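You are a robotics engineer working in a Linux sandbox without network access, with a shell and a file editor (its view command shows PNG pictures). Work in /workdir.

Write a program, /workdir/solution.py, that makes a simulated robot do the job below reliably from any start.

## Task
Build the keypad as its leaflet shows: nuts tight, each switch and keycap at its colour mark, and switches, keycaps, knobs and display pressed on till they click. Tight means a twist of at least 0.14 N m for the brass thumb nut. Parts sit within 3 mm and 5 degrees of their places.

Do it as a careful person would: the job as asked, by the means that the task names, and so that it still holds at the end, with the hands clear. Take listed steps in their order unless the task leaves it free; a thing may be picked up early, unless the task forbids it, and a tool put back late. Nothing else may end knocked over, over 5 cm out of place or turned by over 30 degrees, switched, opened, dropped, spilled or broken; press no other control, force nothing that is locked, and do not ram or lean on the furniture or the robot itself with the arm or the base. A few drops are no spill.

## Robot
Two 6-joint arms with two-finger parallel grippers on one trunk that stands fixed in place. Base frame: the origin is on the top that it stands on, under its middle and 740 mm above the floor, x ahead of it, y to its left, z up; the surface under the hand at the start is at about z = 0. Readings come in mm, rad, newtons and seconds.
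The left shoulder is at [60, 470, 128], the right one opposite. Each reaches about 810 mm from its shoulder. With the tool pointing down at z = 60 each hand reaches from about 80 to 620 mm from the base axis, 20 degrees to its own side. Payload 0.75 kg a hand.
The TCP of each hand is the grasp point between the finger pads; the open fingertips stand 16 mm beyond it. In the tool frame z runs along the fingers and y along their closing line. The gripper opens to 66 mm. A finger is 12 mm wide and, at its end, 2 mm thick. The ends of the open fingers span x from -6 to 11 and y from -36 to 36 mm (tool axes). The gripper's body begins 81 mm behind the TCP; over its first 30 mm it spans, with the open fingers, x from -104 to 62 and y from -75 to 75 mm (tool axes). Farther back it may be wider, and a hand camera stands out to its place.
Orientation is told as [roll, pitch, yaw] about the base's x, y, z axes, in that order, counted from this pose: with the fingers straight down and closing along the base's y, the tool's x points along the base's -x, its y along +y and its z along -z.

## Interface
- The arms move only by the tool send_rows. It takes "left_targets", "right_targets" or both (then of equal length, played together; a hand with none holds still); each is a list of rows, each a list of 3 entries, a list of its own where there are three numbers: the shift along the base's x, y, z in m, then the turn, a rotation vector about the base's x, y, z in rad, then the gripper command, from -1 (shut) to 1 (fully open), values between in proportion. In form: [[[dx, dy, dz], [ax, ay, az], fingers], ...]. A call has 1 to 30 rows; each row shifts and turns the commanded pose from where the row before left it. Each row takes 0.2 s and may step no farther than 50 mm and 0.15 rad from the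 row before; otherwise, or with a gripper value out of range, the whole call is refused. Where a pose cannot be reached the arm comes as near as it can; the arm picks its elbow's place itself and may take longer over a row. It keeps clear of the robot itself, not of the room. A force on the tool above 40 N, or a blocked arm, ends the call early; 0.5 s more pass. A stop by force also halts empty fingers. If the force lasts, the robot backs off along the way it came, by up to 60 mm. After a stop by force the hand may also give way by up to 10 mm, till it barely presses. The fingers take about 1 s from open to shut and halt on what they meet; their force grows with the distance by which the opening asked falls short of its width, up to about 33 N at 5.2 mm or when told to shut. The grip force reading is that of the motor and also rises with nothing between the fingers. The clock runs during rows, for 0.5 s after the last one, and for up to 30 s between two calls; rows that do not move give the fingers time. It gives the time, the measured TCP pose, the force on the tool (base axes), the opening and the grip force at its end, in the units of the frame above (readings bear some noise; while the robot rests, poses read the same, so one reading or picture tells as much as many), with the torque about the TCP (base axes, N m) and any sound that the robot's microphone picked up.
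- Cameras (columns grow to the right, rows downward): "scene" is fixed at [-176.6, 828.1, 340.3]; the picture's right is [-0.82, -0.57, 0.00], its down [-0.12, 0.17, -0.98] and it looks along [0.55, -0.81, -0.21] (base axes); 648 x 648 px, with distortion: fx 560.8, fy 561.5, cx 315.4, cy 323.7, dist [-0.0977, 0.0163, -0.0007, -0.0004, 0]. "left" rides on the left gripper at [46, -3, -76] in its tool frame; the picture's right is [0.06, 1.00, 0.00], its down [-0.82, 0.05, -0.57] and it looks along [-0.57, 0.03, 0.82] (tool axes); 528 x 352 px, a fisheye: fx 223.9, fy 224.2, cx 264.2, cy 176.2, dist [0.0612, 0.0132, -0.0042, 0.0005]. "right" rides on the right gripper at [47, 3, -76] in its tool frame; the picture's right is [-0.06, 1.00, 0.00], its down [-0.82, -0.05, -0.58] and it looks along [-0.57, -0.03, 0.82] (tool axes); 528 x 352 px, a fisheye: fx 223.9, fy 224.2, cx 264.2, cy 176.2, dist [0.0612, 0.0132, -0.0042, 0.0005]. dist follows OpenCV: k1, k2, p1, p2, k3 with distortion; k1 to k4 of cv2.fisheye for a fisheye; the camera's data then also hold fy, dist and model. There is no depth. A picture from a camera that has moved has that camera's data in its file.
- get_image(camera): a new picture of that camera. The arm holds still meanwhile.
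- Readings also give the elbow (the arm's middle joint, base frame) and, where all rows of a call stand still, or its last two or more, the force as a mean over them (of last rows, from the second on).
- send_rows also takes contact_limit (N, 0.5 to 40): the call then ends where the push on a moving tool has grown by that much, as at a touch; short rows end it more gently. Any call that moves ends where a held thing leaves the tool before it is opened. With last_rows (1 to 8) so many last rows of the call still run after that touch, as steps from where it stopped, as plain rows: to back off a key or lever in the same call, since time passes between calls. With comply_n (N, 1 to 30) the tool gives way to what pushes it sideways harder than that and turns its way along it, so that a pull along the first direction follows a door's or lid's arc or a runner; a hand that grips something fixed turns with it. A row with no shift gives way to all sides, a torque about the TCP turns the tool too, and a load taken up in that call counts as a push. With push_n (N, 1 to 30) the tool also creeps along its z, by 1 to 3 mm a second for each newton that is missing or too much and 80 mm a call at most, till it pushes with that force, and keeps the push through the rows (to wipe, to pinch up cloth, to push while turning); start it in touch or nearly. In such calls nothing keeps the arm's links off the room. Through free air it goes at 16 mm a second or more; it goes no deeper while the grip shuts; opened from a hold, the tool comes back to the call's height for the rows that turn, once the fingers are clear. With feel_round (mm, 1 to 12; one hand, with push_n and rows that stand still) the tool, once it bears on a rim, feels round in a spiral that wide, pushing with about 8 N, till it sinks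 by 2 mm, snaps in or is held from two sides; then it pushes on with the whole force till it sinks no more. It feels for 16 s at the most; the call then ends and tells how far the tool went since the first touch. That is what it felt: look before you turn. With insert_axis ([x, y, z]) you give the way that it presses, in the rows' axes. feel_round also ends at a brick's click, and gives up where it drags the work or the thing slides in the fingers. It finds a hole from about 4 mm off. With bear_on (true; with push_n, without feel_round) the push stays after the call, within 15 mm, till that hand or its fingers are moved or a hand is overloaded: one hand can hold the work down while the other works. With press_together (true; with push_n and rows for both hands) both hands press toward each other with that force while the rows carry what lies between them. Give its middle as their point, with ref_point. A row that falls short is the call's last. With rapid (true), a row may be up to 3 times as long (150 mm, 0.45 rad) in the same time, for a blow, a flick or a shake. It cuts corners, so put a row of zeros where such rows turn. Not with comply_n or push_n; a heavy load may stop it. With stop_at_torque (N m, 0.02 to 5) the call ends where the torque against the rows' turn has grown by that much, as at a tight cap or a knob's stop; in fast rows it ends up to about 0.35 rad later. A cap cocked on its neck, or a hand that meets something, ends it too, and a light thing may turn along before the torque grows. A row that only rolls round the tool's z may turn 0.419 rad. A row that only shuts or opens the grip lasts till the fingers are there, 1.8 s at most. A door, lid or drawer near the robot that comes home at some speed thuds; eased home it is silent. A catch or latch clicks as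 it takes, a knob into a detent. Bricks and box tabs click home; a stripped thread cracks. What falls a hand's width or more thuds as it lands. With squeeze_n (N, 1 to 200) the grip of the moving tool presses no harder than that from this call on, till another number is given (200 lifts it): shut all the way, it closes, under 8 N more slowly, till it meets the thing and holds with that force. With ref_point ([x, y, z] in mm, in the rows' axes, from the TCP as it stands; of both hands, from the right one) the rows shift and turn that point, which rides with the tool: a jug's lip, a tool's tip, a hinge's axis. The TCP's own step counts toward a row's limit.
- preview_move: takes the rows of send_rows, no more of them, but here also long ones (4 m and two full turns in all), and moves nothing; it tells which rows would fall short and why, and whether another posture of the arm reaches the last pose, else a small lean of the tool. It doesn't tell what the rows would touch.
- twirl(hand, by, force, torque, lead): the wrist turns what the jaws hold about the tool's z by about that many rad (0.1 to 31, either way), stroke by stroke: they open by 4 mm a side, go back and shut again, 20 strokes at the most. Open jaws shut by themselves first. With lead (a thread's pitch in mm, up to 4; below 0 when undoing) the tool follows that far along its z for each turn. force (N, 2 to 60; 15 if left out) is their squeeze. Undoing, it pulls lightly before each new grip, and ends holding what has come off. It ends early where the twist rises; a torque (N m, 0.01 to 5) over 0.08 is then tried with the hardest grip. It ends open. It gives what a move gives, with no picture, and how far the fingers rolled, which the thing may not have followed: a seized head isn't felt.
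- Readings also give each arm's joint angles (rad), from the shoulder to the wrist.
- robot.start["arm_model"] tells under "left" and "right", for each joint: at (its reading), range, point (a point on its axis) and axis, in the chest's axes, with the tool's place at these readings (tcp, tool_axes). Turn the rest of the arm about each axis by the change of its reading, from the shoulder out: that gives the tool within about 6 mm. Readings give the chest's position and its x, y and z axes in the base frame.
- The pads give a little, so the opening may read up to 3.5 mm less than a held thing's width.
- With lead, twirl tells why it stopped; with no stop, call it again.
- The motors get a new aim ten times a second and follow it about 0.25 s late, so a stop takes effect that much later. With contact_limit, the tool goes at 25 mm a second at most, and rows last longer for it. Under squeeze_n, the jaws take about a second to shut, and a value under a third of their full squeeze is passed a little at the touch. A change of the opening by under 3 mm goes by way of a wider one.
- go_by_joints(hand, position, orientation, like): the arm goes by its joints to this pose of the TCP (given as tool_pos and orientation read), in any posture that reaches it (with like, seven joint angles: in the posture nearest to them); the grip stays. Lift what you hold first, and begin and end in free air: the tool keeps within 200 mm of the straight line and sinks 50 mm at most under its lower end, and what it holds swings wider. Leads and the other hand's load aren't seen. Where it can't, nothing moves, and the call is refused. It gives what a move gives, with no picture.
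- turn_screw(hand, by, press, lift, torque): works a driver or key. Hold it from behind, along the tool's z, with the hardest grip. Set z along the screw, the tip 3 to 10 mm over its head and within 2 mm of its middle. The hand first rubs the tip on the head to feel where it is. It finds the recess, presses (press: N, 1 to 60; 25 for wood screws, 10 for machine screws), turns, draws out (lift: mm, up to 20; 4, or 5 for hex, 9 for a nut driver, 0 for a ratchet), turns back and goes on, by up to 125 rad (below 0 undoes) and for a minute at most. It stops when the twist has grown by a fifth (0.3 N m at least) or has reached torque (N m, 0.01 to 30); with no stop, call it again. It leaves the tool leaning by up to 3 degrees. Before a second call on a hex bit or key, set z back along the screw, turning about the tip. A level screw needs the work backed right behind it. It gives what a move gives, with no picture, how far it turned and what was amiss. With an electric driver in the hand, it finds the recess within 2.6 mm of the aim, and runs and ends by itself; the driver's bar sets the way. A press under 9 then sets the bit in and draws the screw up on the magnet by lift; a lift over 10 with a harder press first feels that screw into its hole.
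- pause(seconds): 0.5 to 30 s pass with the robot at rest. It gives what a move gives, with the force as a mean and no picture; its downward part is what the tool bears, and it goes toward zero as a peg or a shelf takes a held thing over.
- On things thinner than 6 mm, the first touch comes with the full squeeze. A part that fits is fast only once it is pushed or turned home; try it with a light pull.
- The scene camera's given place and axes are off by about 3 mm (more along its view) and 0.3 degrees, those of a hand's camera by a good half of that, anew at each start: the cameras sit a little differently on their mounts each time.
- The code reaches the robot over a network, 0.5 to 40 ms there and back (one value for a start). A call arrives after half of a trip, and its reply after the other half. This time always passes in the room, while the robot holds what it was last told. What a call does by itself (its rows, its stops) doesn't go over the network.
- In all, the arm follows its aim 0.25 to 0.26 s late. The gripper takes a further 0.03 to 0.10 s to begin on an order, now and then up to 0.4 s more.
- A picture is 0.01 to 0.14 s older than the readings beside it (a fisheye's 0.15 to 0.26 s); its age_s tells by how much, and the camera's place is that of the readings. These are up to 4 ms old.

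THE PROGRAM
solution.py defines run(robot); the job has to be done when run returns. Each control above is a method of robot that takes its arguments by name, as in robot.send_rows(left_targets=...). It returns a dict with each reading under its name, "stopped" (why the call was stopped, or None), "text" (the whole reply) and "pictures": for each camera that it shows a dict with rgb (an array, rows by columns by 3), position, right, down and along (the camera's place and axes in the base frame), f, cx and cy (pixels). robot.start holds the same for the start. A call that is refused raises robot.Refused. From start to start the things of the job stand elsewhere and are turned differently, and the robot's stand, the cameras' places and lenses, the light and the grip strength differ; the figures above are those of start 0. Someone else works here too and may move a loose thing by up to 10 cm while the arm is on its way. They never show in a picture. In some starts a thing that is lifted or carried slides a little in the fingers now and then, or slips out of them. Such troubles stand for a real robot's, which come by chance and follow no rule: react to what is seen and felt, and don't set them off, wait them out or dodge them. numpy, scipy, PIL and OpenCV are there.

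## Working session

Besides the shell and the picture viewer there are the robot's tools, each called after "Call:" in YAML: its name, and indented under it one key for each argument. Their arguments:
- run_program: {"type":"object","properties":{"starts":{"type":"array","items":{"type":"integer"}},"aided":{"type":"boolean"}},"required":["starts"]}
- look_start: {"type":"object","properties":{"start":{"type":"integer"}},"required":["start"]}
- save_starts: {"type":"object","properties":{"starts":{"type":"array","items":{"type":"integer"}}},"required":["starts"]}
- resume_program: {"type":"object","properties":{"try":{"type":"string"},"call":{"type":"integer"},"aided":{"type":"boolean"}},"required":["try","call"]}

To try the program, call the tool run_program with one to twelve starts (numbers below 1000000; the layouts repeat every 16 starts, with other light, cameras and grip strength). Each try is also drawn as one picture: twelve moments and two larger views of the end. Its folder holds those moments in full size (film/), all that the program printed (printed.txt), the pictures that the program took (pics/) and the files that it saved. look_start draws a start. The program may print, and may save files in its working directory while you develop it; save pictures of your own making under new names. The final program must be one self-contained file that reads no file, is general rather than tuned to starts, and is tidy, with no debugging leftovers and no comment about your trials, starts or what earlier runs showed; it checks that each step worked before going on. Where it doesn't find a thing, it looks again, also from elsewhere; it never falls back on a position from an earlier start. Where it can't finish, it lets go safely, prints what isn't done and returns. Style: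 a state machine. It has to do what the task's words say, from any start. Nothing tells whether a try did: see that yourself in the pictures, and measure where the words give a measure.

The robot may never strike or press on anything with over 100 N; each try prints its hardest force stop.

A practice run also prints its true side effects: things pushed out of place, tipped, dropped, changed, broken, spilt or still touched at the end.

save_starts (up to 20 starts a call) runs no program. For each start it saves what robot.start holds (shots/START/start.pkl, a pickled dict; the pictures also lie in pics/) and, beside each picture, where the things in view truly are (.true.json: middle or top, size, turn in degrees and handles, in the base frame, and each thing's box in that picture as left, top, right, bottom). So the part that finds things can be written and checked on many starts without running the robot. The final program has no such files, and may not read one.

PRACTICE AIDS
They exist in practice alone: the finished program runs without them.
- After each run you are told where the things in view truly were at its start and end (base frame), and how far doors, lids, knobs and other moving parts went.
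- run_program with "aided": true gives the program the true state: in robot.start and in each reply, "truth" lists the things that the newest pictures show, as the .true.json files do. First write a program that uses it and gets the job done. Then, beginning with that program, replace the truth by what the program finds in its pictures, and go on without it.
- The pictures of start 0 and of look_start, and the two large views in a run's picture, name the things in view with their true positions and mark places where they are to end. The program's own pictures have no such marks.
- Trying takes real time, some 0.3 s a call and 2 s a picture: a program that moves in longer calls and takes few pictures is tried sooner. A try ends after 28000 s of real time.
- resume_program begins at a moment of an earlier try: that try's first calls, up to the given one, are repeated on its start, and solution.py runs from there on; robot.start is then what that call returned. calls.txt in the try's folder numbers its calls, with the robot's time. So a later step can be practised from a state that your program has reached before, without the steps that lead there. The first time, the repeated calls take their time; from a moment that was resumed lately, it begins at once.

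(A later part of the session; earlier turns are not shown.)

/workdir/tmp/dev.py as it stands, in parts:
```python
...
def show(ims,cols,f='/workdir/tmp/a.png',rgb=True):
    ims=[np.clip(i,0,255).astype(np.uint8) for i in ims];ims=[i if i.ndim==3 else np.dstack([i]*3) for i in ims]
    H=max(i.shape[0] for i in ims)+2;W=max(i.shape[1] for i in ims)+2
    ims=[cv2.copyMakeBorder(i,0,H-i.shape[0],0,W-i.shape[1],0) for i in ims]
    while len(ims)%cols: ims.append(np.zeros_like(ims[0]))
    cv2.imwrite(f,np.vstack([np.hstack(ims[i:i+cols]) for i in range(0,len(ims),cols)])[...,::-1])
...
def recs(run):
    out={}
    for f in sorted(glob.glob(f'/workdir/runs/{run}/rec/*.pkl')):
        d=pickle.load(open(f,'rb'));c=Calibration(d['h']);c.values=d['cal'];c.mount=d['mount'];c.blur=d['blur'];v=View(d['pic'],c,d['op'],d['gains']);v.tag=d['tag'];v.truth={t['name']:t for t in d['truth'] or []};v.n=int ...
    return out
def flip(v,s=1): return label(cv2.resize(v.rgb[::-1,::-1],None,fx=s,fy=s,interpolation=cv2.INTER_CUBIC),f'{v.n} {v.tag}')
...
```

```bash
cd /workdir; sed -n 341,650p src/p_job.py; cat tmp/lg.py tmp/f.sh tmp/ed.py tmp/dev.py
```

```text
    def measure_board(self, view, spreads, reaches):
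        """Updates the pose of the board in the hand. Returns whether the picture bears it out."""
        if not self.arm.holds(self.grip.width):
            raise Trouble(f"the {self.step.name} is no longer in the hand")
        frame, shares = follow_outlines([view], self.step.board, view.tool @ self.held, spreads, reaches)
        log('  held #%d'%view.n,ps(inverse(view.tool@self.held)@frame),shares.round(2),*follow_outlines.last,'to seat',ps(inverse(self.case@self.step.seat)@frame))  #dbg
        if min(shares) > 0.7 * GOOD_SHARE:
            self.held = inverse(view.tool) @ frame
        return min(shares) > 0.7 * GOOD_SHARE

    def lay_board(self):
        """Lowers the board over the studs and lets go above its seat, for it to slide down them."""
        arm, step = self.arm, self.step

        def goal(height):
            return raised(self.case @ step.seat @ inverse(self.held), height)

        arm.arrive(goal(38), over=BOARD_TRAVEL, pace=30)
        view = arm.look()
        if not (self.measure_board(view, (2, 2, 2, 0.03, 0.03, 0.02), (6, 4, 3, 2, 2))
                or self.measure_board(view, (6, 6, 6, 0.1, 0.1, 0.05), (20, 14, 10, 6, 4, 3, 2, 2))):
            raise Trouble(f"the {step.name} has shifted in the fingers")
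        hover = STUD_TOP - step.seat[2, 3] + 4.5
        for _ in range(3):
            arm.land(goal(hover), 0.6)
            view = arm.look()
            self.measure_board(view, (1, 1, 1, 0.01, 0.01, 0.01), (5, 3, 2, 2))
            if np.linalg.norm(step_to(arm.true_pose(), goal(hover))[:2]) < 1.0:
                break
        case, shares = follow_outlines([self.look_past(view)], self.keypad(), self.case, (2, 2, 1, 0.003, 0.003, 0.01))
        log('  case below',ps(inverse(self.case)@case),shares.round(2),*follow_outlines.last)  #dbg
        # Beside the circuit board there is no room for a finger below the top of the rim.
        arm.sink_to(goal(9.5 if step.board is CIRCUIT else 3)[2, 3])
        arm.set_gap(self.grip.width + 8)
        self.held, step.mounted = None, True
        arm.rise(45)
        return self.check_board

    def check_board(self):
        arm, step = self.arm, self.step
        seat = self.boards[step.board] = self.case @ step.seat
        arm.gap, step.mounted = FULL_OPENING, False
        arm.go(raised(seat @ self.grip.tool @ pose((40, 0, 0)), 42), over=0)
        view = arm.look()
        case = follow_outlines([view], self.keypad(step), self.case, (4, 4, 3, 0.006, 0.006, 0.03))[0]
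        frame, shares = follow_outlines([view], step.board, seat, (3, 3, 3, 0.03, 0.03, 0.02))
        off = step_to(seat, frame)
        log('  laid #%d'%view.n,ps(inverse(seat)@frame),shares.round(2),*follow_outlines.last,'on case',ps(inverse(case@step.seat)@frame))  #dbg
        if min(shares) < 0.7 * GOOD_SHARE or np.linalg.norm(off[:2]) > 4 or off[2] > 3.5 or np.linalg.norm(off[3:]) > 0.045:
            raise Trouble(f"the {step.name} does not lie on its seat")
        del self.boards[step.board]
        return self.step_done

    # ------------------------------------------------------------ states: fetching a small part

    def find_part(self):
        """Takes a close look at the likeliest sighting of the part."""
        arm, part = self.arm, self.step.part
        arm.gap = FULL_OPENING
        likely = [sighting for sighting in self.sightings if part not in sighting.ruled_out and sighting.rating(part) > 0.33]
        if self.step.near is not None:
            likely = [sighting for sighting in likely if np.linalg.norm(sighting.at - self.step.near) < 25]
            if not likely:
                self.to_do.pop(0)
                return self.choose_step
        if not likely:
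            self.sight(look_from(arm, SURVEYS[arm.side]), SMALL_PARTS_REGION)
            raise Trouble(f"the {self.step.name} had to be searched for anew")
        sighting = self.target = max(likely, key=lambda entry: entry.rating(part))
        expected = sighting.best()[0] > 0.75
        sighting.ruled_out.add(part)
        sighting.inspect(lambda earlier: look_at(arm, sighting.at, 35, earlier), part)
        log('  inspect',part,sighting.at.round(),[v.n for v in sighting.views],{p[0][:3]+p[1][:3]:round(f[0],2) for p,f in sighting.fits.items() if p},ps(sighting.fits[part][1]) if part in sighting.fits else '')  #dbg
        score, seen = sighting.best()
        if seen == part and score > 0.68:
            sighting.ruled_out.clear()
            return self.pick_part
        if expected and score < 0.68:
            self.look_around(sighting.at)
            raise Trouble(f"the {self.step.name} is not where it had been")
        return self.find_part

    def pick_part(self):
        arm, step, sighting = self.arm, self.step, self.target
        frame = sighting.fits[step.part][1]
        on_mat = inside(self.mat, sighting.at) > (4 if tilt_of(frame) > 0.12 else -3.5)
        lift = MAT_TOP * on_mat - step.shape.lowest(frame)
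        options = grips(arm.side, step.kind, raised(frame, lift * (abs(lift) < 5)), self.obstacles(but=sighting))
        grip = next((grip for grip in options[:16] if arm.can_go(raised(grip.part @ grip.tool, 3))), None)
        if grip is None:
            raise Trouble(f"there is no way to take hold of the {step.name}")
        log('  grip cost %.2f'%grip.cost,'direct',grip.direct,'gap',grip.gap,ps(grip.part@grip.tool@hand_down((0,0,0))))  #dbg
        arm.gap, frame = grip.gap, grip.part
        arm.arrive(raised(frame @ grip.tool, 35))
        lean = 0.1 * (tilt_of(frame) > 0.12)
        for height in (apply(frame, step.shape.corners)[:, 2].max() + 3 - apply(frame @ grip.tool, finger_ends(20))[:, 2].min(), 4):
            sighting.views.append(arm.look())
            frame = frame if lean else level(frame[:3, 3], yaw_of(frame))
            frame = fit_shape(patches_of(sighting.views, step.kind, frame), step.part, frame,
                              (3, 3, 3, lean, lean, max(lean, 0.15 * bool(step.shape.period))), (2, 1, 0, 0))
            score = likeness(sighting.views[-1:], step.kind, frame)
            log('  pre #%d'%sighting.views[-1].n,ps(frame),'%.2f'%score)  #dbg
            if score < 0.4:
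                raise Trouble(f"the {step.name} has moved")
            arm.land(raised(frame @ grip.tool, height), 1.2 if height > 4 else 0.8)
        arm.sink_to((frame @ grip.tool)[2, 3])
        arm.set_gap(0)
        if not arm.holds(grip.width):
            arm.set_gap(grip.gap)
            raise Trouble(f"the fingers missed the {step.name}")
        # The pads centre and square the part; they leave its place and its lean along their faces as it was.
        off = step_to(inverse(grip.tool), inverse(arm.true_pose()) @ frame)
        self.grip, self.held = grip, nudged(inverse(grip.tool), off * (1, 0, 1, 0, 1, 0))
        log('  shut',arm.reading('opening'),'off',off.round(2))  #dbg
        self.sightings.remove(sighting)
        arm.shift(35 * UP, pace=12)
        return self.check_hold if grip.direct and step.seat is not None else self.set_part_down

    def measure_part(self):
        """Updates the pose of the part in the hand. Returns how far it has turned in the fingers."""
        arm, step = self.arm, self.step
        if not arm.holds(self.grip.width):
            raise Trouble(f"the {step.name} is no longer in the hand")
        view = arm.look().in_tool()
        patches = patches_of([view], step.kind, self.held)
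        loose = fit_shape(patches, step.part, self.held, (4, 0.5, 4, 0.01, 0.15, 0.01), (4, 3, 2, 1, 0, 0, 0))
        turned = abs(step_to(self.held, loose)[4])
        prior = self.held.copy()
        prior[:3, 3] = apply(loose, step.shape.middle) - prior[:3, :3] @ step.shape.middle
        tight = fit_shape(patches, step.part, prior, (2, 0.5, 2, 0, 0, 0), (1, 0, 0))
        log('  hold #%d'%view.n,'loose',(step_to(self.held,loose)*[1,1,1,57,57,57]).round(1),'%.2f'%likeness([view],step.kind,loose),'tight',step_to(self.held,tight)[:3].round(1),'%.2f'%likeness([view],step.kind,tight),'at',tight[:3,3].round(1))  #dbg
        self.held = loose if turned > 0.1 else tight
        return turned

    def set_part_down(self):
        """Stands the part on a bare place, as upright as it goes, to take it anew from there."""
        arm, step = self.arm, self.step
        spot = self.free_spot(np.array([300, -230, 0]))
        goal = setting_down(arm.side, step.kind, self.held, spot, self.obstacles())
        arm.arrive(raised(goal, 35))
        self.measure_part()
        goal = setting_down(arm.side, step.kind, self.held, spot, self.obstacles())
        log('  set down',ps(goal@self.held),'tool',ps(goal@hand_down((0,0,0))))  #dbg
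        arm.arrive(raised(goal, 20), over=0)
        arm.land(raised(goal, 6), 2.0)
        arm.feel_down(12)
        frame = arm.true_pose() @ self.held
        arm.set_gap(self.grip.width + 10)
        self.held = None
        self.sightings.append(Sighting(apply(frame, step.shape.middle), 0.5, {step.part: (0.76, frame)}, disturbed=True))
        step.failures += 1
        arm.rise(45)
        return self.choose_step

    # ------------------------------------------------------------ states: mounting a small part

    def mounting_pose(self, height):
        """The tool pose that has the held part this high over where it first meets its seat."""
        step = self.step
        entry = self.case @ raised(step.seat, step.fitting.entry - step.fitting.home + height)
        # The camera sees the case best when it looks from the middle toward the nearer end.
        outward = np.pi * (step.seat[0, 3] < 0)
        tools = [entry @ level((0, 0, 0), outward + turn) @ inverse(self.held) for turn in (0, np.pi)]
        return tools[strain(self.arm.side, tools[0]) > strain(self.arm.side, tools[1]) + 0.4]

    def check_hold(self):
        """Measures the part in the fingers against the bare mat beside the keypad."""
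        tool = self.mounting_pose(20)
        tool[:2, 3] = self.free_spot(tool[:3, 3])[:2]
        self.arm.go(tool, over=75)
        self.measure_part()
        off = step_to(inverse(self.grip.tool), self.held)
        if abs(off[0]) > 4 or not -3 < off[2] < 3.5 or abs(off[4]) > 0.1:
            return self.set_part_down
        return self.align_part

    def align_part(self):
        arm = self.arm
        arm.arrive(self.mounting_pose(25), over=75)
        self.measure_case()
        for attempt in range(3):
            arm.land(self.mounting_pose(6), 0.55)
            if not attempt:
                self.measure_case()
            miss = step_to(arm.true_pose(), self.mounting_pose(6))
            log('  hover miss',(miss*[1,1,1,57,57,57]).round(1))  #dbg
            if np.linalg.norm(miss[:2]) < 0.7 and abs(miss[2]) < 3:
                break
        if not arm.holds(self.grip.width):
            raise Trouble(f"the {self.step.name} is no longer in the hand")
        return self.run_nut_down if self.step.kind == "nut" else self.press_part

    def above_seat(self):
        return (inverse(self.case @ self.step.seat) @ self.arm.true_pose() @ self.held)[:3, 3]

    def press_part(self):
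        arm, step = self.arm, self.step
        travel = step.fitting.entry - step.fitting.home
        snapped = arm.press(step.fitting.force, travel + 12)
        log('  pressed',snapped,self.above_seat().round(1),arm.sounds)  #dbg
        if not snapped and self.above_seat()[2] > 0.35 * travel:
            raise Trouble(f"the {step.name} did not go in")
        arm.set_gap(self.grip.width + 7)
        self.held, step.mounted = None, snapped
        arm.rise(40)
        return self.check_part if snapped else self.press_from_above

    def press_from_above(self):
        """Pushes a part that has gone in but has not snapped, with the shut fingers."""
        arm, step = self.arm, self.step
        top = grip_pose(apply(self.case @ step.seat, step.shape.height * UP), yaw_of(arm.true_pose() @ hand_down((0, 0, 0))))
        arm.set_gap(0)
        arm.land(raised(top, 8), 0.8)
        snapped = arm.press(step.fitting.force + 4, 14)
        log('  top press',snapped,(inverse(top)@arm.true_pose())[:3,3].round(1),arm.sounds)  #dbg
        arm.rise(40)
        arm.set_gap(40)
        return self.check_part if snapped else self.take_back

    def take_back(self):
        """The part is not home, so it counts as a loose part that lies on the keypad."""
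        frame, self.step.mounted = self.case @ self.step.seat, False
        self.sightings.append(Sighting(apply(frame, self.step.shape.middle), 0.5, {self.step.part: (0.76, frame)}, disturbed=True))
        raise Trouble(f"the {self.step.name} is not home")

    def check_part(self):
        step = self.step
        view = self.measure_case()
        frame = self.case @ step.seat
        patches = patches_of([view], step.kind, frame)
        fit=fit_shape(patches,step.part,frame,(2,2,3,0,0,0),(2,1,0,0));log('  seated',paint_of(patches,step.kind,frame),'%.2f'%likeness([view],step.kind,frame),(inverse(frame)@fit)[:3,3].round(1))  #dbg
        return self.step_done

    # ------------------------------------------------------------ states: the nuts

    def regrip_nut(self, squeeze):
        """Opens the fingers, rolls back, and shuts them again around the stud."""
        arm = self.arm
        arm.set_gap(28)
        off = apply(self.case @ self.step.seat, (0, 0, 5.5)) - apply(arm.true_pose(), (FINGER_MIDDLE - NUT_OFF_MIDDLE, 0, FINGERTIP))
        arm.shift(np.clip(0.4 * off, -2, 2))
        arm.roll_to(-2.2)
        arm.set_gap(0, squeeze)
        log('    regrip off',off.round(1),'op',arm.reading('opening'))  #dbg
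        return arm.holds(self.step.shape.size[0])

    def run_nut_down(self):
        """Turns the nut with a light grip until it goes hard."""
        arm = self.arm
        if self.held is not None:
            if not arm.sure_of_aim or not arm.feel_down(11):
                raise Trouble("the nut did not meet the stud")
            log('  on stud',self.above_seat().round(1))  #dbg
            if np.linalg.norm(self.above_seat()[:2]) > 1.2 and self.step.failures < 4:
                raise Trouble("the nut came down beside the stud's middle")
            self.held, self.step.mounted = None, True
            arm.set_gap(0, 15)
        for _ in range(14):
            if arm.roll_to(2.5, stop_at_torque=0.1) or not self.regrip_nut(15):
                break
        return self.take_nut_anew

    def take_nut_anew(self):
        """Looks at the nut on its stud and centres the fingers around it."""
        arm, step = self.arm, self.step
        arm.set_gap(32)
        arm.rise(45)
        yaw = yaw_of(self.case) + np.pi * (step.seat[0, 3] < 0)

        def around_nut():
            return grip_pose(apply(self.case @ step.seat, (0, 0, 4)), yaw) @ pose((NUT_OFF_MIDDLE, 0, 0))

        arm.arrive(raised(around_nut(), 32), over=0.1)
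        view = self.measure_case()
        seat = self.case @ step.seat
        score, frame = guesses(view, apply(seat, step.shape.middle), "nut", seat[2, 3], (0,), 8)[0]
        log('  nut on stud %.2f'%score,(inverse(seat)@frame)[:3,3].round(1))  #dbg
        if score < 0.45 or np.linalg.norm(step_to(seat, frame)[:2]) > 4.5:
            return self.take_back
        arm.land(raised(around_nut(), 3), 0.8)
        arm.sink_to(around_nut()[2, 3])
        return self.tighten_nut

    def tighten_nut(self):
        """Turns the nut with the hardest grip until the twist stays high and the fingers slip on it."""
        arm, twists = self.arm, []
        while len(twists) < 8 and self.regrip_nut(200):
            stopped = arm.roll(0.9, 0.1)
            twists.append(float(arm.reading("torque")[2]))
            log('    twist',twists[-1],stopped or '')  #dbg
            if stopped:
                break
            if sum(twist > 0.13 for twist in twists[-4:]) >= 3:
                arm.set_gap(32)
                arm.rise(45)
                return self.step_done
            if len(twists) > 2 and max(twists[-3:]) < 0.11:
                break
        self.step.failures += 1
        if self.step.failures > MOST_FAILURES:
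            arm.set_gap(32)
            raise Trouble("the nut does not go tight")
        return self.run_nut_down if arm.sure_of_aim and self.regrip_nut(15) else self.take_nut_anew


def run(robot):
    Job(robot).run()
import sys,glob,re
run=sys.argv[1]
for f in sorted(glob.glob(f'/workdir/runs/{run}_start*/log.txt'),key=lambda f:int(f.split('start')[1].split('/')[0])):
    L=open(f).read().split('\n');st=f.split('start')[1].split('/')[0];out=[];state='';n=0;tr=[]
    for l in L:
        m=re.match(r'(\w+) (.*) #(\d+) t=(\d+) cpu=(\d+) wall=(\d+)',l)
        if m: state,n,last=m[1],m[3],m
        if l.startswith('TROUBLE'): tr.append(f'#{n} {state}: {l[8:95]}')
        if l.startswith('DONE'): w=l.split();out+=[' '.join(w[1:-2])+':'+w[-1]] if w[-1]!='0' else []
        if l.startswith(('not done','Traceback')) or 'Error' in l or 'slipped' in l or 'pop' in l and l.startswith('  #'): tr.append(f'#{n} '+l[:150])
    print(f'== {st}: done {sum(l.startswith("DONE") for l in L)} t={last[4]} cpu={last[5]} wall={last[6]} retries {out}')
    lim=int(sys.argv[2]) if len(sys.argv)>2 else 6
    for t in tr[:lim]+(['... %d'%len(tr)]+tr[-1:] if len(tr)>lim else []): print('    ',t)
f () 
{ 
    awk -v a=$2 -v b=$3 '/^[a-z_]+ .* #[0-9]+ t=/{match($0,/#[0-9]+/);n=substr($0,RSTART+1,RLENGTH-1)+0} n>=a&&n<=b' runs/$1/log.txt | grep -v "^trouble in\|^recover\|preview_move" | cut -c1-${4:-170}
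}
def sub(f,a,b,n=1):
    f='/workdir/src/'+f;s=open(f).read();assert s.count(a)>=1,(f,a);assert n!=1 or s.count(a)==1,(f,a,s.count(a));open(f,'w').write(s.replace(a,b))
def between(f,a,b,new):
    f='/workdir/src/'+f;s=open(f).read();i=s.index(a);j=s.index(b,i) if b else len(s);open(f,'w').write(s[:i]+new+s[j:])
import glob,pickle,sys,time,os
import numpy as np
np.set_printoptions(precision=2,suppress=True,linewidth=200)
def log(*a): print(*a)
def ps(F): return '%s %s'%(F[:3,3].round(1),np.degrees(Rotation.from_matrix(F[:3,:3]).as_euler('xyz')).round(1))
for _f in sorted(glob.glob('/workdir/src/[a-y]_*.py')): exec(compile(open(_f).read(),_f,'exec'))
def survey_data(st):
    f=glob.glob(f'/workdir/runs/01[12]_start{st}/data.pkl')[0];return pickle.load(open(f,'rb'))
def survey_views(st,h):
    D=survey_data(st);c=Calibration(h)
    V=[View(d['pic'],c,d['r'][h+'_opening']) for d in D['data'] if d['h']==h]
    op=[v for v in V if v.opening>60];fit_mount(c,op);g=white_balance(op)
    for v in V: v.refresh(g)
    T={}
    for t in D['start']['truth']+sum([d['truth'] for d in D['data']],[]):
        n=t['name']
        if 'nut' in n: n+=str(int(t['centre'][1])//20)
        T.setdefault(n,t)
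    return c,V,g,T
def show(ims,cols,f='/workdir/tmp/a.png',rgb=True):
    ims=[np.clip(i,0,255).astype(np.uint8) for i in ims];ims=[i if i.ndim==3 else np.dstack([i]*3) for i in ims]
    H=max(i.shape[0] for i in ims)+2;W=max(i.shape[1] for i in ims)+2
    ims=[cv2.copyMakeBorder(i,0,H-i.shape[0],0,W-i.shape[1],0) for i in ims]
    while len(ims)%cols: ims.append(np.zeros_like(ims[0]))
    cv2.imwrite(f,np.vstack([np.hstack(ims[i:i+cols]) for i in range(0,len(ims),cols)])[...,::-1])
def label(im,t,c=(255,255,0),at=(2,11)):
    im=np.ascontiguousarray(np.clip(im,0,255).astype(np.uint8));cv2.putText(im,str(t),at,0,.4,c,1);return im
HH={'left':{'pink':(22,.5),'orange':(22,2),'green':(16,8)},'right':{'red':(13,3),'yellow':(13,2),'green':(13,3),'blue':(13,3),'orange':(22,2),'purple':(12,3)}}
def mosaic(V,lo,hi,z,step=1.0):
    G=ground_grid(lo,hi,z,step);S=[]
    for v in V:
        uv=v.project(G);im=sample(v.rgb,uv);im[~(v.shows(uv)&near_camera(v,G))]=np.nan;S.append(im)
    import warnings
    with warnings.catch_warnings():
        warnings.simplefilter('ignore');return np.nan_to_num(np.nanmean(S,0))
def rec_views(run):
    out=[]
    for d in pickle.load(open(glob.glob(f'/workdir/runs/{run}/rec.pkl')[0],'rb')):
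        c=Calibration(d['h']);c.values=d['cal'];c.mount=d['mount'];c.blur=d.get('blur',.8);v=View(d['pic'],c,d['op'],d['gains']);v.tag=d['tag'];v.truth={t['name']:t for t in d['truth'] or []};out.append(v)
    return out
def crop(v,at,r=32,s=5):
    c=v.project(np.array(at,float));g=np.stack(np.meshgrid(np.arange(-r,r,1/s),np.arange(-r,r,1/s)),-1)
    return cv2.remap(v.rgb,(c-g).astype(np.float32),None,cv2.INTER_CUBIC)
def cal_views(st,h,f='cal1.pkl'):
    c,V,g,T=survey_views(st,h);c.values=pickle.load(open('/workdir/tmp/'+f,'rb'))[st,h];V=[v for v in V if v.opening>60]
    for v in V:v.refresh(g)
    return c,V,g,T
def recs(run):
    out={}
    for f in sorted(glob.glob(f'/workdir/runs/{run}/rec/*.pkl')):
        d=pickle.load(open(f,'rb'));c=Calibration(d['h']);c.values=d['cal'];c.mount=d['mount'];c.blur=d['blur'];v=View(d['pic'],c,d['op'],d['gains']);v.tag=d['tag'];v.truth={t['name']:t for t in d['truth'] or []};v.n=int(f[-8:-4]);out[v.n]=v
    return out
def flip(v,s=1): return label(cv2.resize(v.rgb[::-1,::-1],None,fx=s,fy=s,interpolation=cv2.INTER_CUBIC),f'{v.n} {v.tag}')
def overlay(v,items,s=2,im=None):
    "items: (points in world, colour)"
    im=np.clip(cv2.resize(v.rgb,None,fx=s,fy=s,interpolation=cv2.INTER_CUBIC),0,255).astype(np.uint8).copy()
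    for p,c in items:
        for q in (v.project(p)+.5)*s-.5:
            if np.all(abs(q)<5000): cv2.circle(im,(int(q[0]*8),int(q[1]*8)),8,c,-1,shift=3)
    return label(im[::-1,::-1],f'{getattr(v,"n","")} {getattr(v,"tag","")}')
def board_pts(v,B,F): return apply(F,measure_outlines(v,B,F,2)[0])
def looks(st):
    "close looks of run 025: list of (at,[views],truth)"
    V=recs(f'025_start{st}');B=pickle.load(open(f'/workdir/runs/025_start{st}/B.pkl','rb'));out=[]
    for i,at in enumerate(B):
        vs=[v for v in V.values() if v.tag in((i,0),(i,1))]
        if not vs or at[0]<10 or np.hypot(at[0]-60,at[1]+470)<112: continue
        p=vs[0].project(at);T=pickle.load(open(f'/workdir/runs/025_start{st}/rec/%04d.pkl'%vs[0].n,'rb'))['truth']
        near=[t for t in T if ('key ' in t['name'] or 'keycap' in t['name'] or 'nut' in t['name']) and np.linalg.norm(np.array(t['centre'][:2])-at[:2])<24]
        out.append((at,vs,min(near,key=lambda t:np.linalg.norm(np.array(t['centre'][:2])-at[:2])) if near else None))
    return out
def run_survey(run,h='right'):
    V=[v for v in recs(run).values() if v.tag=='survey' and v.calibration.side==h];d=pickle.load(open(f'/workdir/runs/{run}/cal_{h}.pkl','rb'));T={}
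    for v in V:
        c=v.calibration;c.values,c.mount,c.blur=d['cal'],d['mount'],d['blur'];v.refresh(d['gains']);T.update(v.truth)
    return V,T
```

```bash
cd /workdir; python3 tmp/lg.py 027 14; . tmp/f.sh; f 027_start14 85 120 200
```

```text
== 2: done 1 t=542 cpu=162 wall=1331 retries []
     #147 check_board: the damper does not lie on its seat
     #150 fetch_board: the damper is not to be seen
     #189 fetch_board: the damper is not to be seen
     #226 fetch_board: the damper is not to be seen
     #263 not done: damper, switch plate, purple display, grey knob, grey knob, brown switch, green switch, brown cap, green cap, brass nut, brass nut
== 4: done 1 t=1015 cpu=259 wall=2020 retries []
     #411 check_board: the damper does not lie on its seat
     #466 check_board: the damper does not lie on its seat
     #496 not done: damper, switch plate, purple display, grey knob, grey knob, brown switch, green switch, brown cap, green cap, brass nut, brass nut
== 5: done 1 t=556 cpu=175 wall=1397 retries []
     #130 check_board: the damper does not lie on its seat
     #133 fetch_board: the damper is not to be seen
     #176 fetch_board: the damper is not to be seen
     #219 fetch_board: the damper is not to be seen
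     #262 not done: damper, switch plate, purple display, grey knob, grey knob, red switch, white switch, red cap, white cap, brass nut, brass nut
== 7: done 0 t=498 cpu=163 wall=1281 retries []
     #198 check_board: the circuit board does not lie on its seat
     #201 fetch_board: the fingers missed the circuit board
     #213 fetch_board: the fingers missed the circuit board
     #225 fetch_board: the fingers missed the circuit board
     #237 not done: circuit board, damper, switch plate, purple display, grey knob, grey knob, red switch, white switch, red cap, white cap, brass nut, brass nu
== 9: done 2 t=535 cpu=167 wall=1343 retries []
     #194 check_board: the switch plate does not lie on its seat
     #197 fetch_board: the fingers missed the switch plate
     #208 fetch_board: the fingers missed the switch plate
     #246 not done: switch plate, purple display, grey knob, grey knob, red switch, white switch, red cap, white cap, brass nut, brass nut
== 13: done 7 t=1919 cpu=323 wall=3914 retries ['switch plate:2', 'white switch:2', 'brass nut:2']
     #246 check_board: the switch plate does not lie on its seat
     #397 take_back: the grey knob is not home
     #411 align_part: the case was not where it had been
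     #422 align_part: the case was not where it had been
     #442 find_part: the grey knob is not where it had been
     #469 align_part: the case was not where it had been
     #483 align_part: the case was not where it had been
     #537 pick_part: the red switch has moved
     #584 press_part: the red switch did not go in
     #635 pick_part: the white switch has moved
     #691 pick_part: the right arm was stopped on its way: stopped in row 3 (right hand): the force on the t
     #703 pick_part: the right arm was stopped on its way: stopped in row 3 (right hand): the force on the t
     #717 pick_part: the right arm was stopped on its way: stopped in row 3 (right hand): the force on the t
     #730 pick_part: the fingers missed the white cap
     ... 17
     #982 not done: grey knob, grey knob, red switch, red cap, white cap
== 14: done 0 t=287 cpu=112 wall=769 retries []
     #86 fetch_board: the circuit board is not where it had been
     #91 fetch_board: the left arm was stopped on its way: stopped in row 5 (left hand): the force on the too
     #103 fetch_board: the left arm was stopped on its way: stopped in row 5 (left hand): the force on the too
     #115 fetch_board: the left arm was stopped on its way: stopped in row 5 (left hand): the force on the too
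     #127 not done: circuit board, damper, switch plate, purple display, grey knob, grey knob, brown switch, green switch, brown cap, green cap, brass nut, bras
== 15: done 6 t=1883 cpu=355 wall=3697 retries ['red switch:1']
     #411 align_part: the case was not where it had been
     #456 align_part: the case was not where it had been
     #521 align_part: the case was not where it had been
     #592 take_back: the grey knob is not home
     #612 align_part: the case was not where it had been
     #758 press_part: the white switch did not go in
     #848 align_part: the case was not where it had been
     #858 align_part: the case was not where it had been
     #868 align_part: the case was not where it had been
     #902 align_part: the case was not where it had been
     #923 run_nut_down: the nut did not meet the stud
     #931 align_part: the case was not where it had been
     #948 not done: grey knob, grey knob, white switch, white cap, brass nut, brass nut
fetch_board circuit board #86 t=198 cpu=97 wall=603
  case #88 [310.7   6.5   9.7] [  0.  -0. 159.] [0.98 0.75] [236  40] [236  48]
  board [151.  192.1  -2.2] [-1.7 -0.2 90.4] [0.83 0.05] [145   3] [170  52]
TROUBLE the circuit board is not where it had been
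  awkward 0.07 goal None None
fetch_board circuit board #91 t=212 cpu=98 wall=627
  locate circuit board [151.1 177.5  -1.9] [ -0.6  -1.1 -89.5] [0.93 0.62] [150  24] [157  34]
  locate circuit board [150.9 177.5  -1.9] [  1.8  -1.2 -89.6] [0.94 0.53] [302  40] [317  70]
  case #97 [311.4   6.6   8.9] [  0.   -0.  158.8] [0.84 0.75] [205  38] [238  46]
  board [151.  178.5  -0.9] [  1.6  -0.4 -89.6] [0.94 0.67] [164  38] [170  52]
  #101 send_rows  | stopped in row 5 (left hand): the force on the tool passed its limit at 47 N (the readings are from after the stop); the commanded pose is now the measured one
TROUBLE the left arm was stopped on its way: stopped in row 5 (left hand): the force on the tool passed its limit at 47 N (the readings are from after the stop); the commanded pose is now the measured
  awkward 0.07 goal None None
fetch_board circuit board #103 t=236 cpu=102 wall=667
  locate circuit board [151.  176.2  -2.9] [ -0.1  -0.2 -89.6] [0.94 0.71] [139  24] [143  29]
  locate circuit board [150.9 177.5  -2.4] [  1.2  -1.1 -89.6] [0.92 0.6 ] [285  43] [304  67]
  case #109 [311.9   6.3   8.5] [  0.    0.  158.8] [0.85 0.71] [206  36] [238  46]
  board [151.3 178.4  -1.1] [  1.   -0.5 -89.6] [0.93 0.75] [163  43] [170  52]
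  #113 send_rows  | stopped in row 5 (left hand): the force on the tool passed its limit at 49 N (the readings are from after the stop); the commanded pose is now the measured one
TROUBLE the left arm was stopped on its way: stopped in row 5 (left hand): the force on the tool passed its limit at 49 N (the readings are from after the stop); the commanded pose is now the measured
  awkward 0.06 goal None None
fetch_board circuit board #115 t=262 cpu=107 wall=722
  locate circuit board [151.4 175.2  -2.7] [ -0.3  -0.1 -89.6] [0.93 0.68] [140  23] [145  29]
  locate circuit board [151.1 178.   -1.5] [  2.   -1.  -89.6] [0.93 0.56] [284  40] [301  66]
  case #121 [311.5   6.5   8.4] [  0.   -0.  158.8] [0.83 0.71] [201  36] [238  46]
  board [151.1 178.4  -1.7] [  1.9  -0.3 -89.6] [0.93 0.65] [162  37] [170  52]
  #125 send_rows  | stopped in row 5 (left hand): the force on the tool passed its limit at 48 N (the readings are from after the stop); the commanded pose is now the measured one
TROUBLE the left arm was stopped on its way: stopped in row 5 (left hand): the force on the tool passed its limit at 48 N (the readings are from after the stop); the commanded pose is now the measured
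```

```bash
cd /workdir; cat > tmp/v1.py <<'E'
exec(open('/workdir/tmp/dev.py').read())
V=recs('027_start14');print([n for n in V if 80<n<126])
show([flip(V[n]) for n in (88,90,97,99,109,111) if n in V],2)
for k,t in V[99].truth.items(): print(k,t['centre'],t.get('size'),t.get('yaw'))
E
python3 tmp/v1.py; ls runs/027_start14 runs/027_start14/film; sed -n 99,104p runs/027_start14/calls.txt | cut -c1-300
```

```text
[83, 86, 88, 90, 93, 95, 97, 99, 105, 107, 109, 111, 117, 119, 121, 123]
keypad case [308.0, 1.0, 20.0] [244.0, 70.0, 24.0] 158.0
keypad circuit board [151.0, 175.0, 9.0] [232.0, 56.0, 19.0] -90.0
damper frame [329.0, 290.0, 22.0] [172.0, 28.0, 3.0] -90.0
switch plate [392.0, 290.0, 21.0] [176.0, 31.0, 2.0] -90.0
brass thumb nut [365.0, -217.0, 15.0] [20.0, 19.0, 13.0] -90.0
red key switch [256.0, -278.0, 15.0] [16.0, 16.0, 15.0] 14.0
brown key switch [168.0, -155.0, 8.0] [16.0, 16.0, 15.0] 125.0
blue key switch [268.0, -383.0, 15.0] [16.0, 16.0, 15.0] -50.0
white key switch [223.0, -249.0, 15.0] [16.0, 16.0, 15.0] 19.0
green key switch [122.0, -358.0, 7.0] [16.0, 16.0, 15.0] 54.0
yellow key switch [177.0, -215.0, 7.0] [16.0, 16.0, 15.0] 161.0
red keycap [327.0, -187.0, 13.0] [18.0, 18.0, 10.0] -2.0
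brown keycap [307.0, -347.0, 13.0] [18.0, 18.0, 10.0] -90.0
blue keycap [307.0, -250.0, 13.0] [18.0, 18.0, 10.0] -90.0
white keycap [333.0, -381.0, 13.0] [18.0, 18.0, 10.0] -114.0
runs/027_start14:
calls.txt
film
film.png
log.txt
pics
printed.txt
rec
solution.py

runs/027_start14/film:
00_0s.png
01_16s.png
02_62s.png
03_73s.png
04_85s.png
05_96s.png
06_152s.png
07_173s.png
08_197s.png
09_222s.png
10_262s.png
11_291s.png
99 229.2 s get_image
100 232.7 s send_rows
101 234.2 s send_rows
102 235.3 s send_rows
103 236.0 s go_by_joints
104 237.5 s send_rows
```

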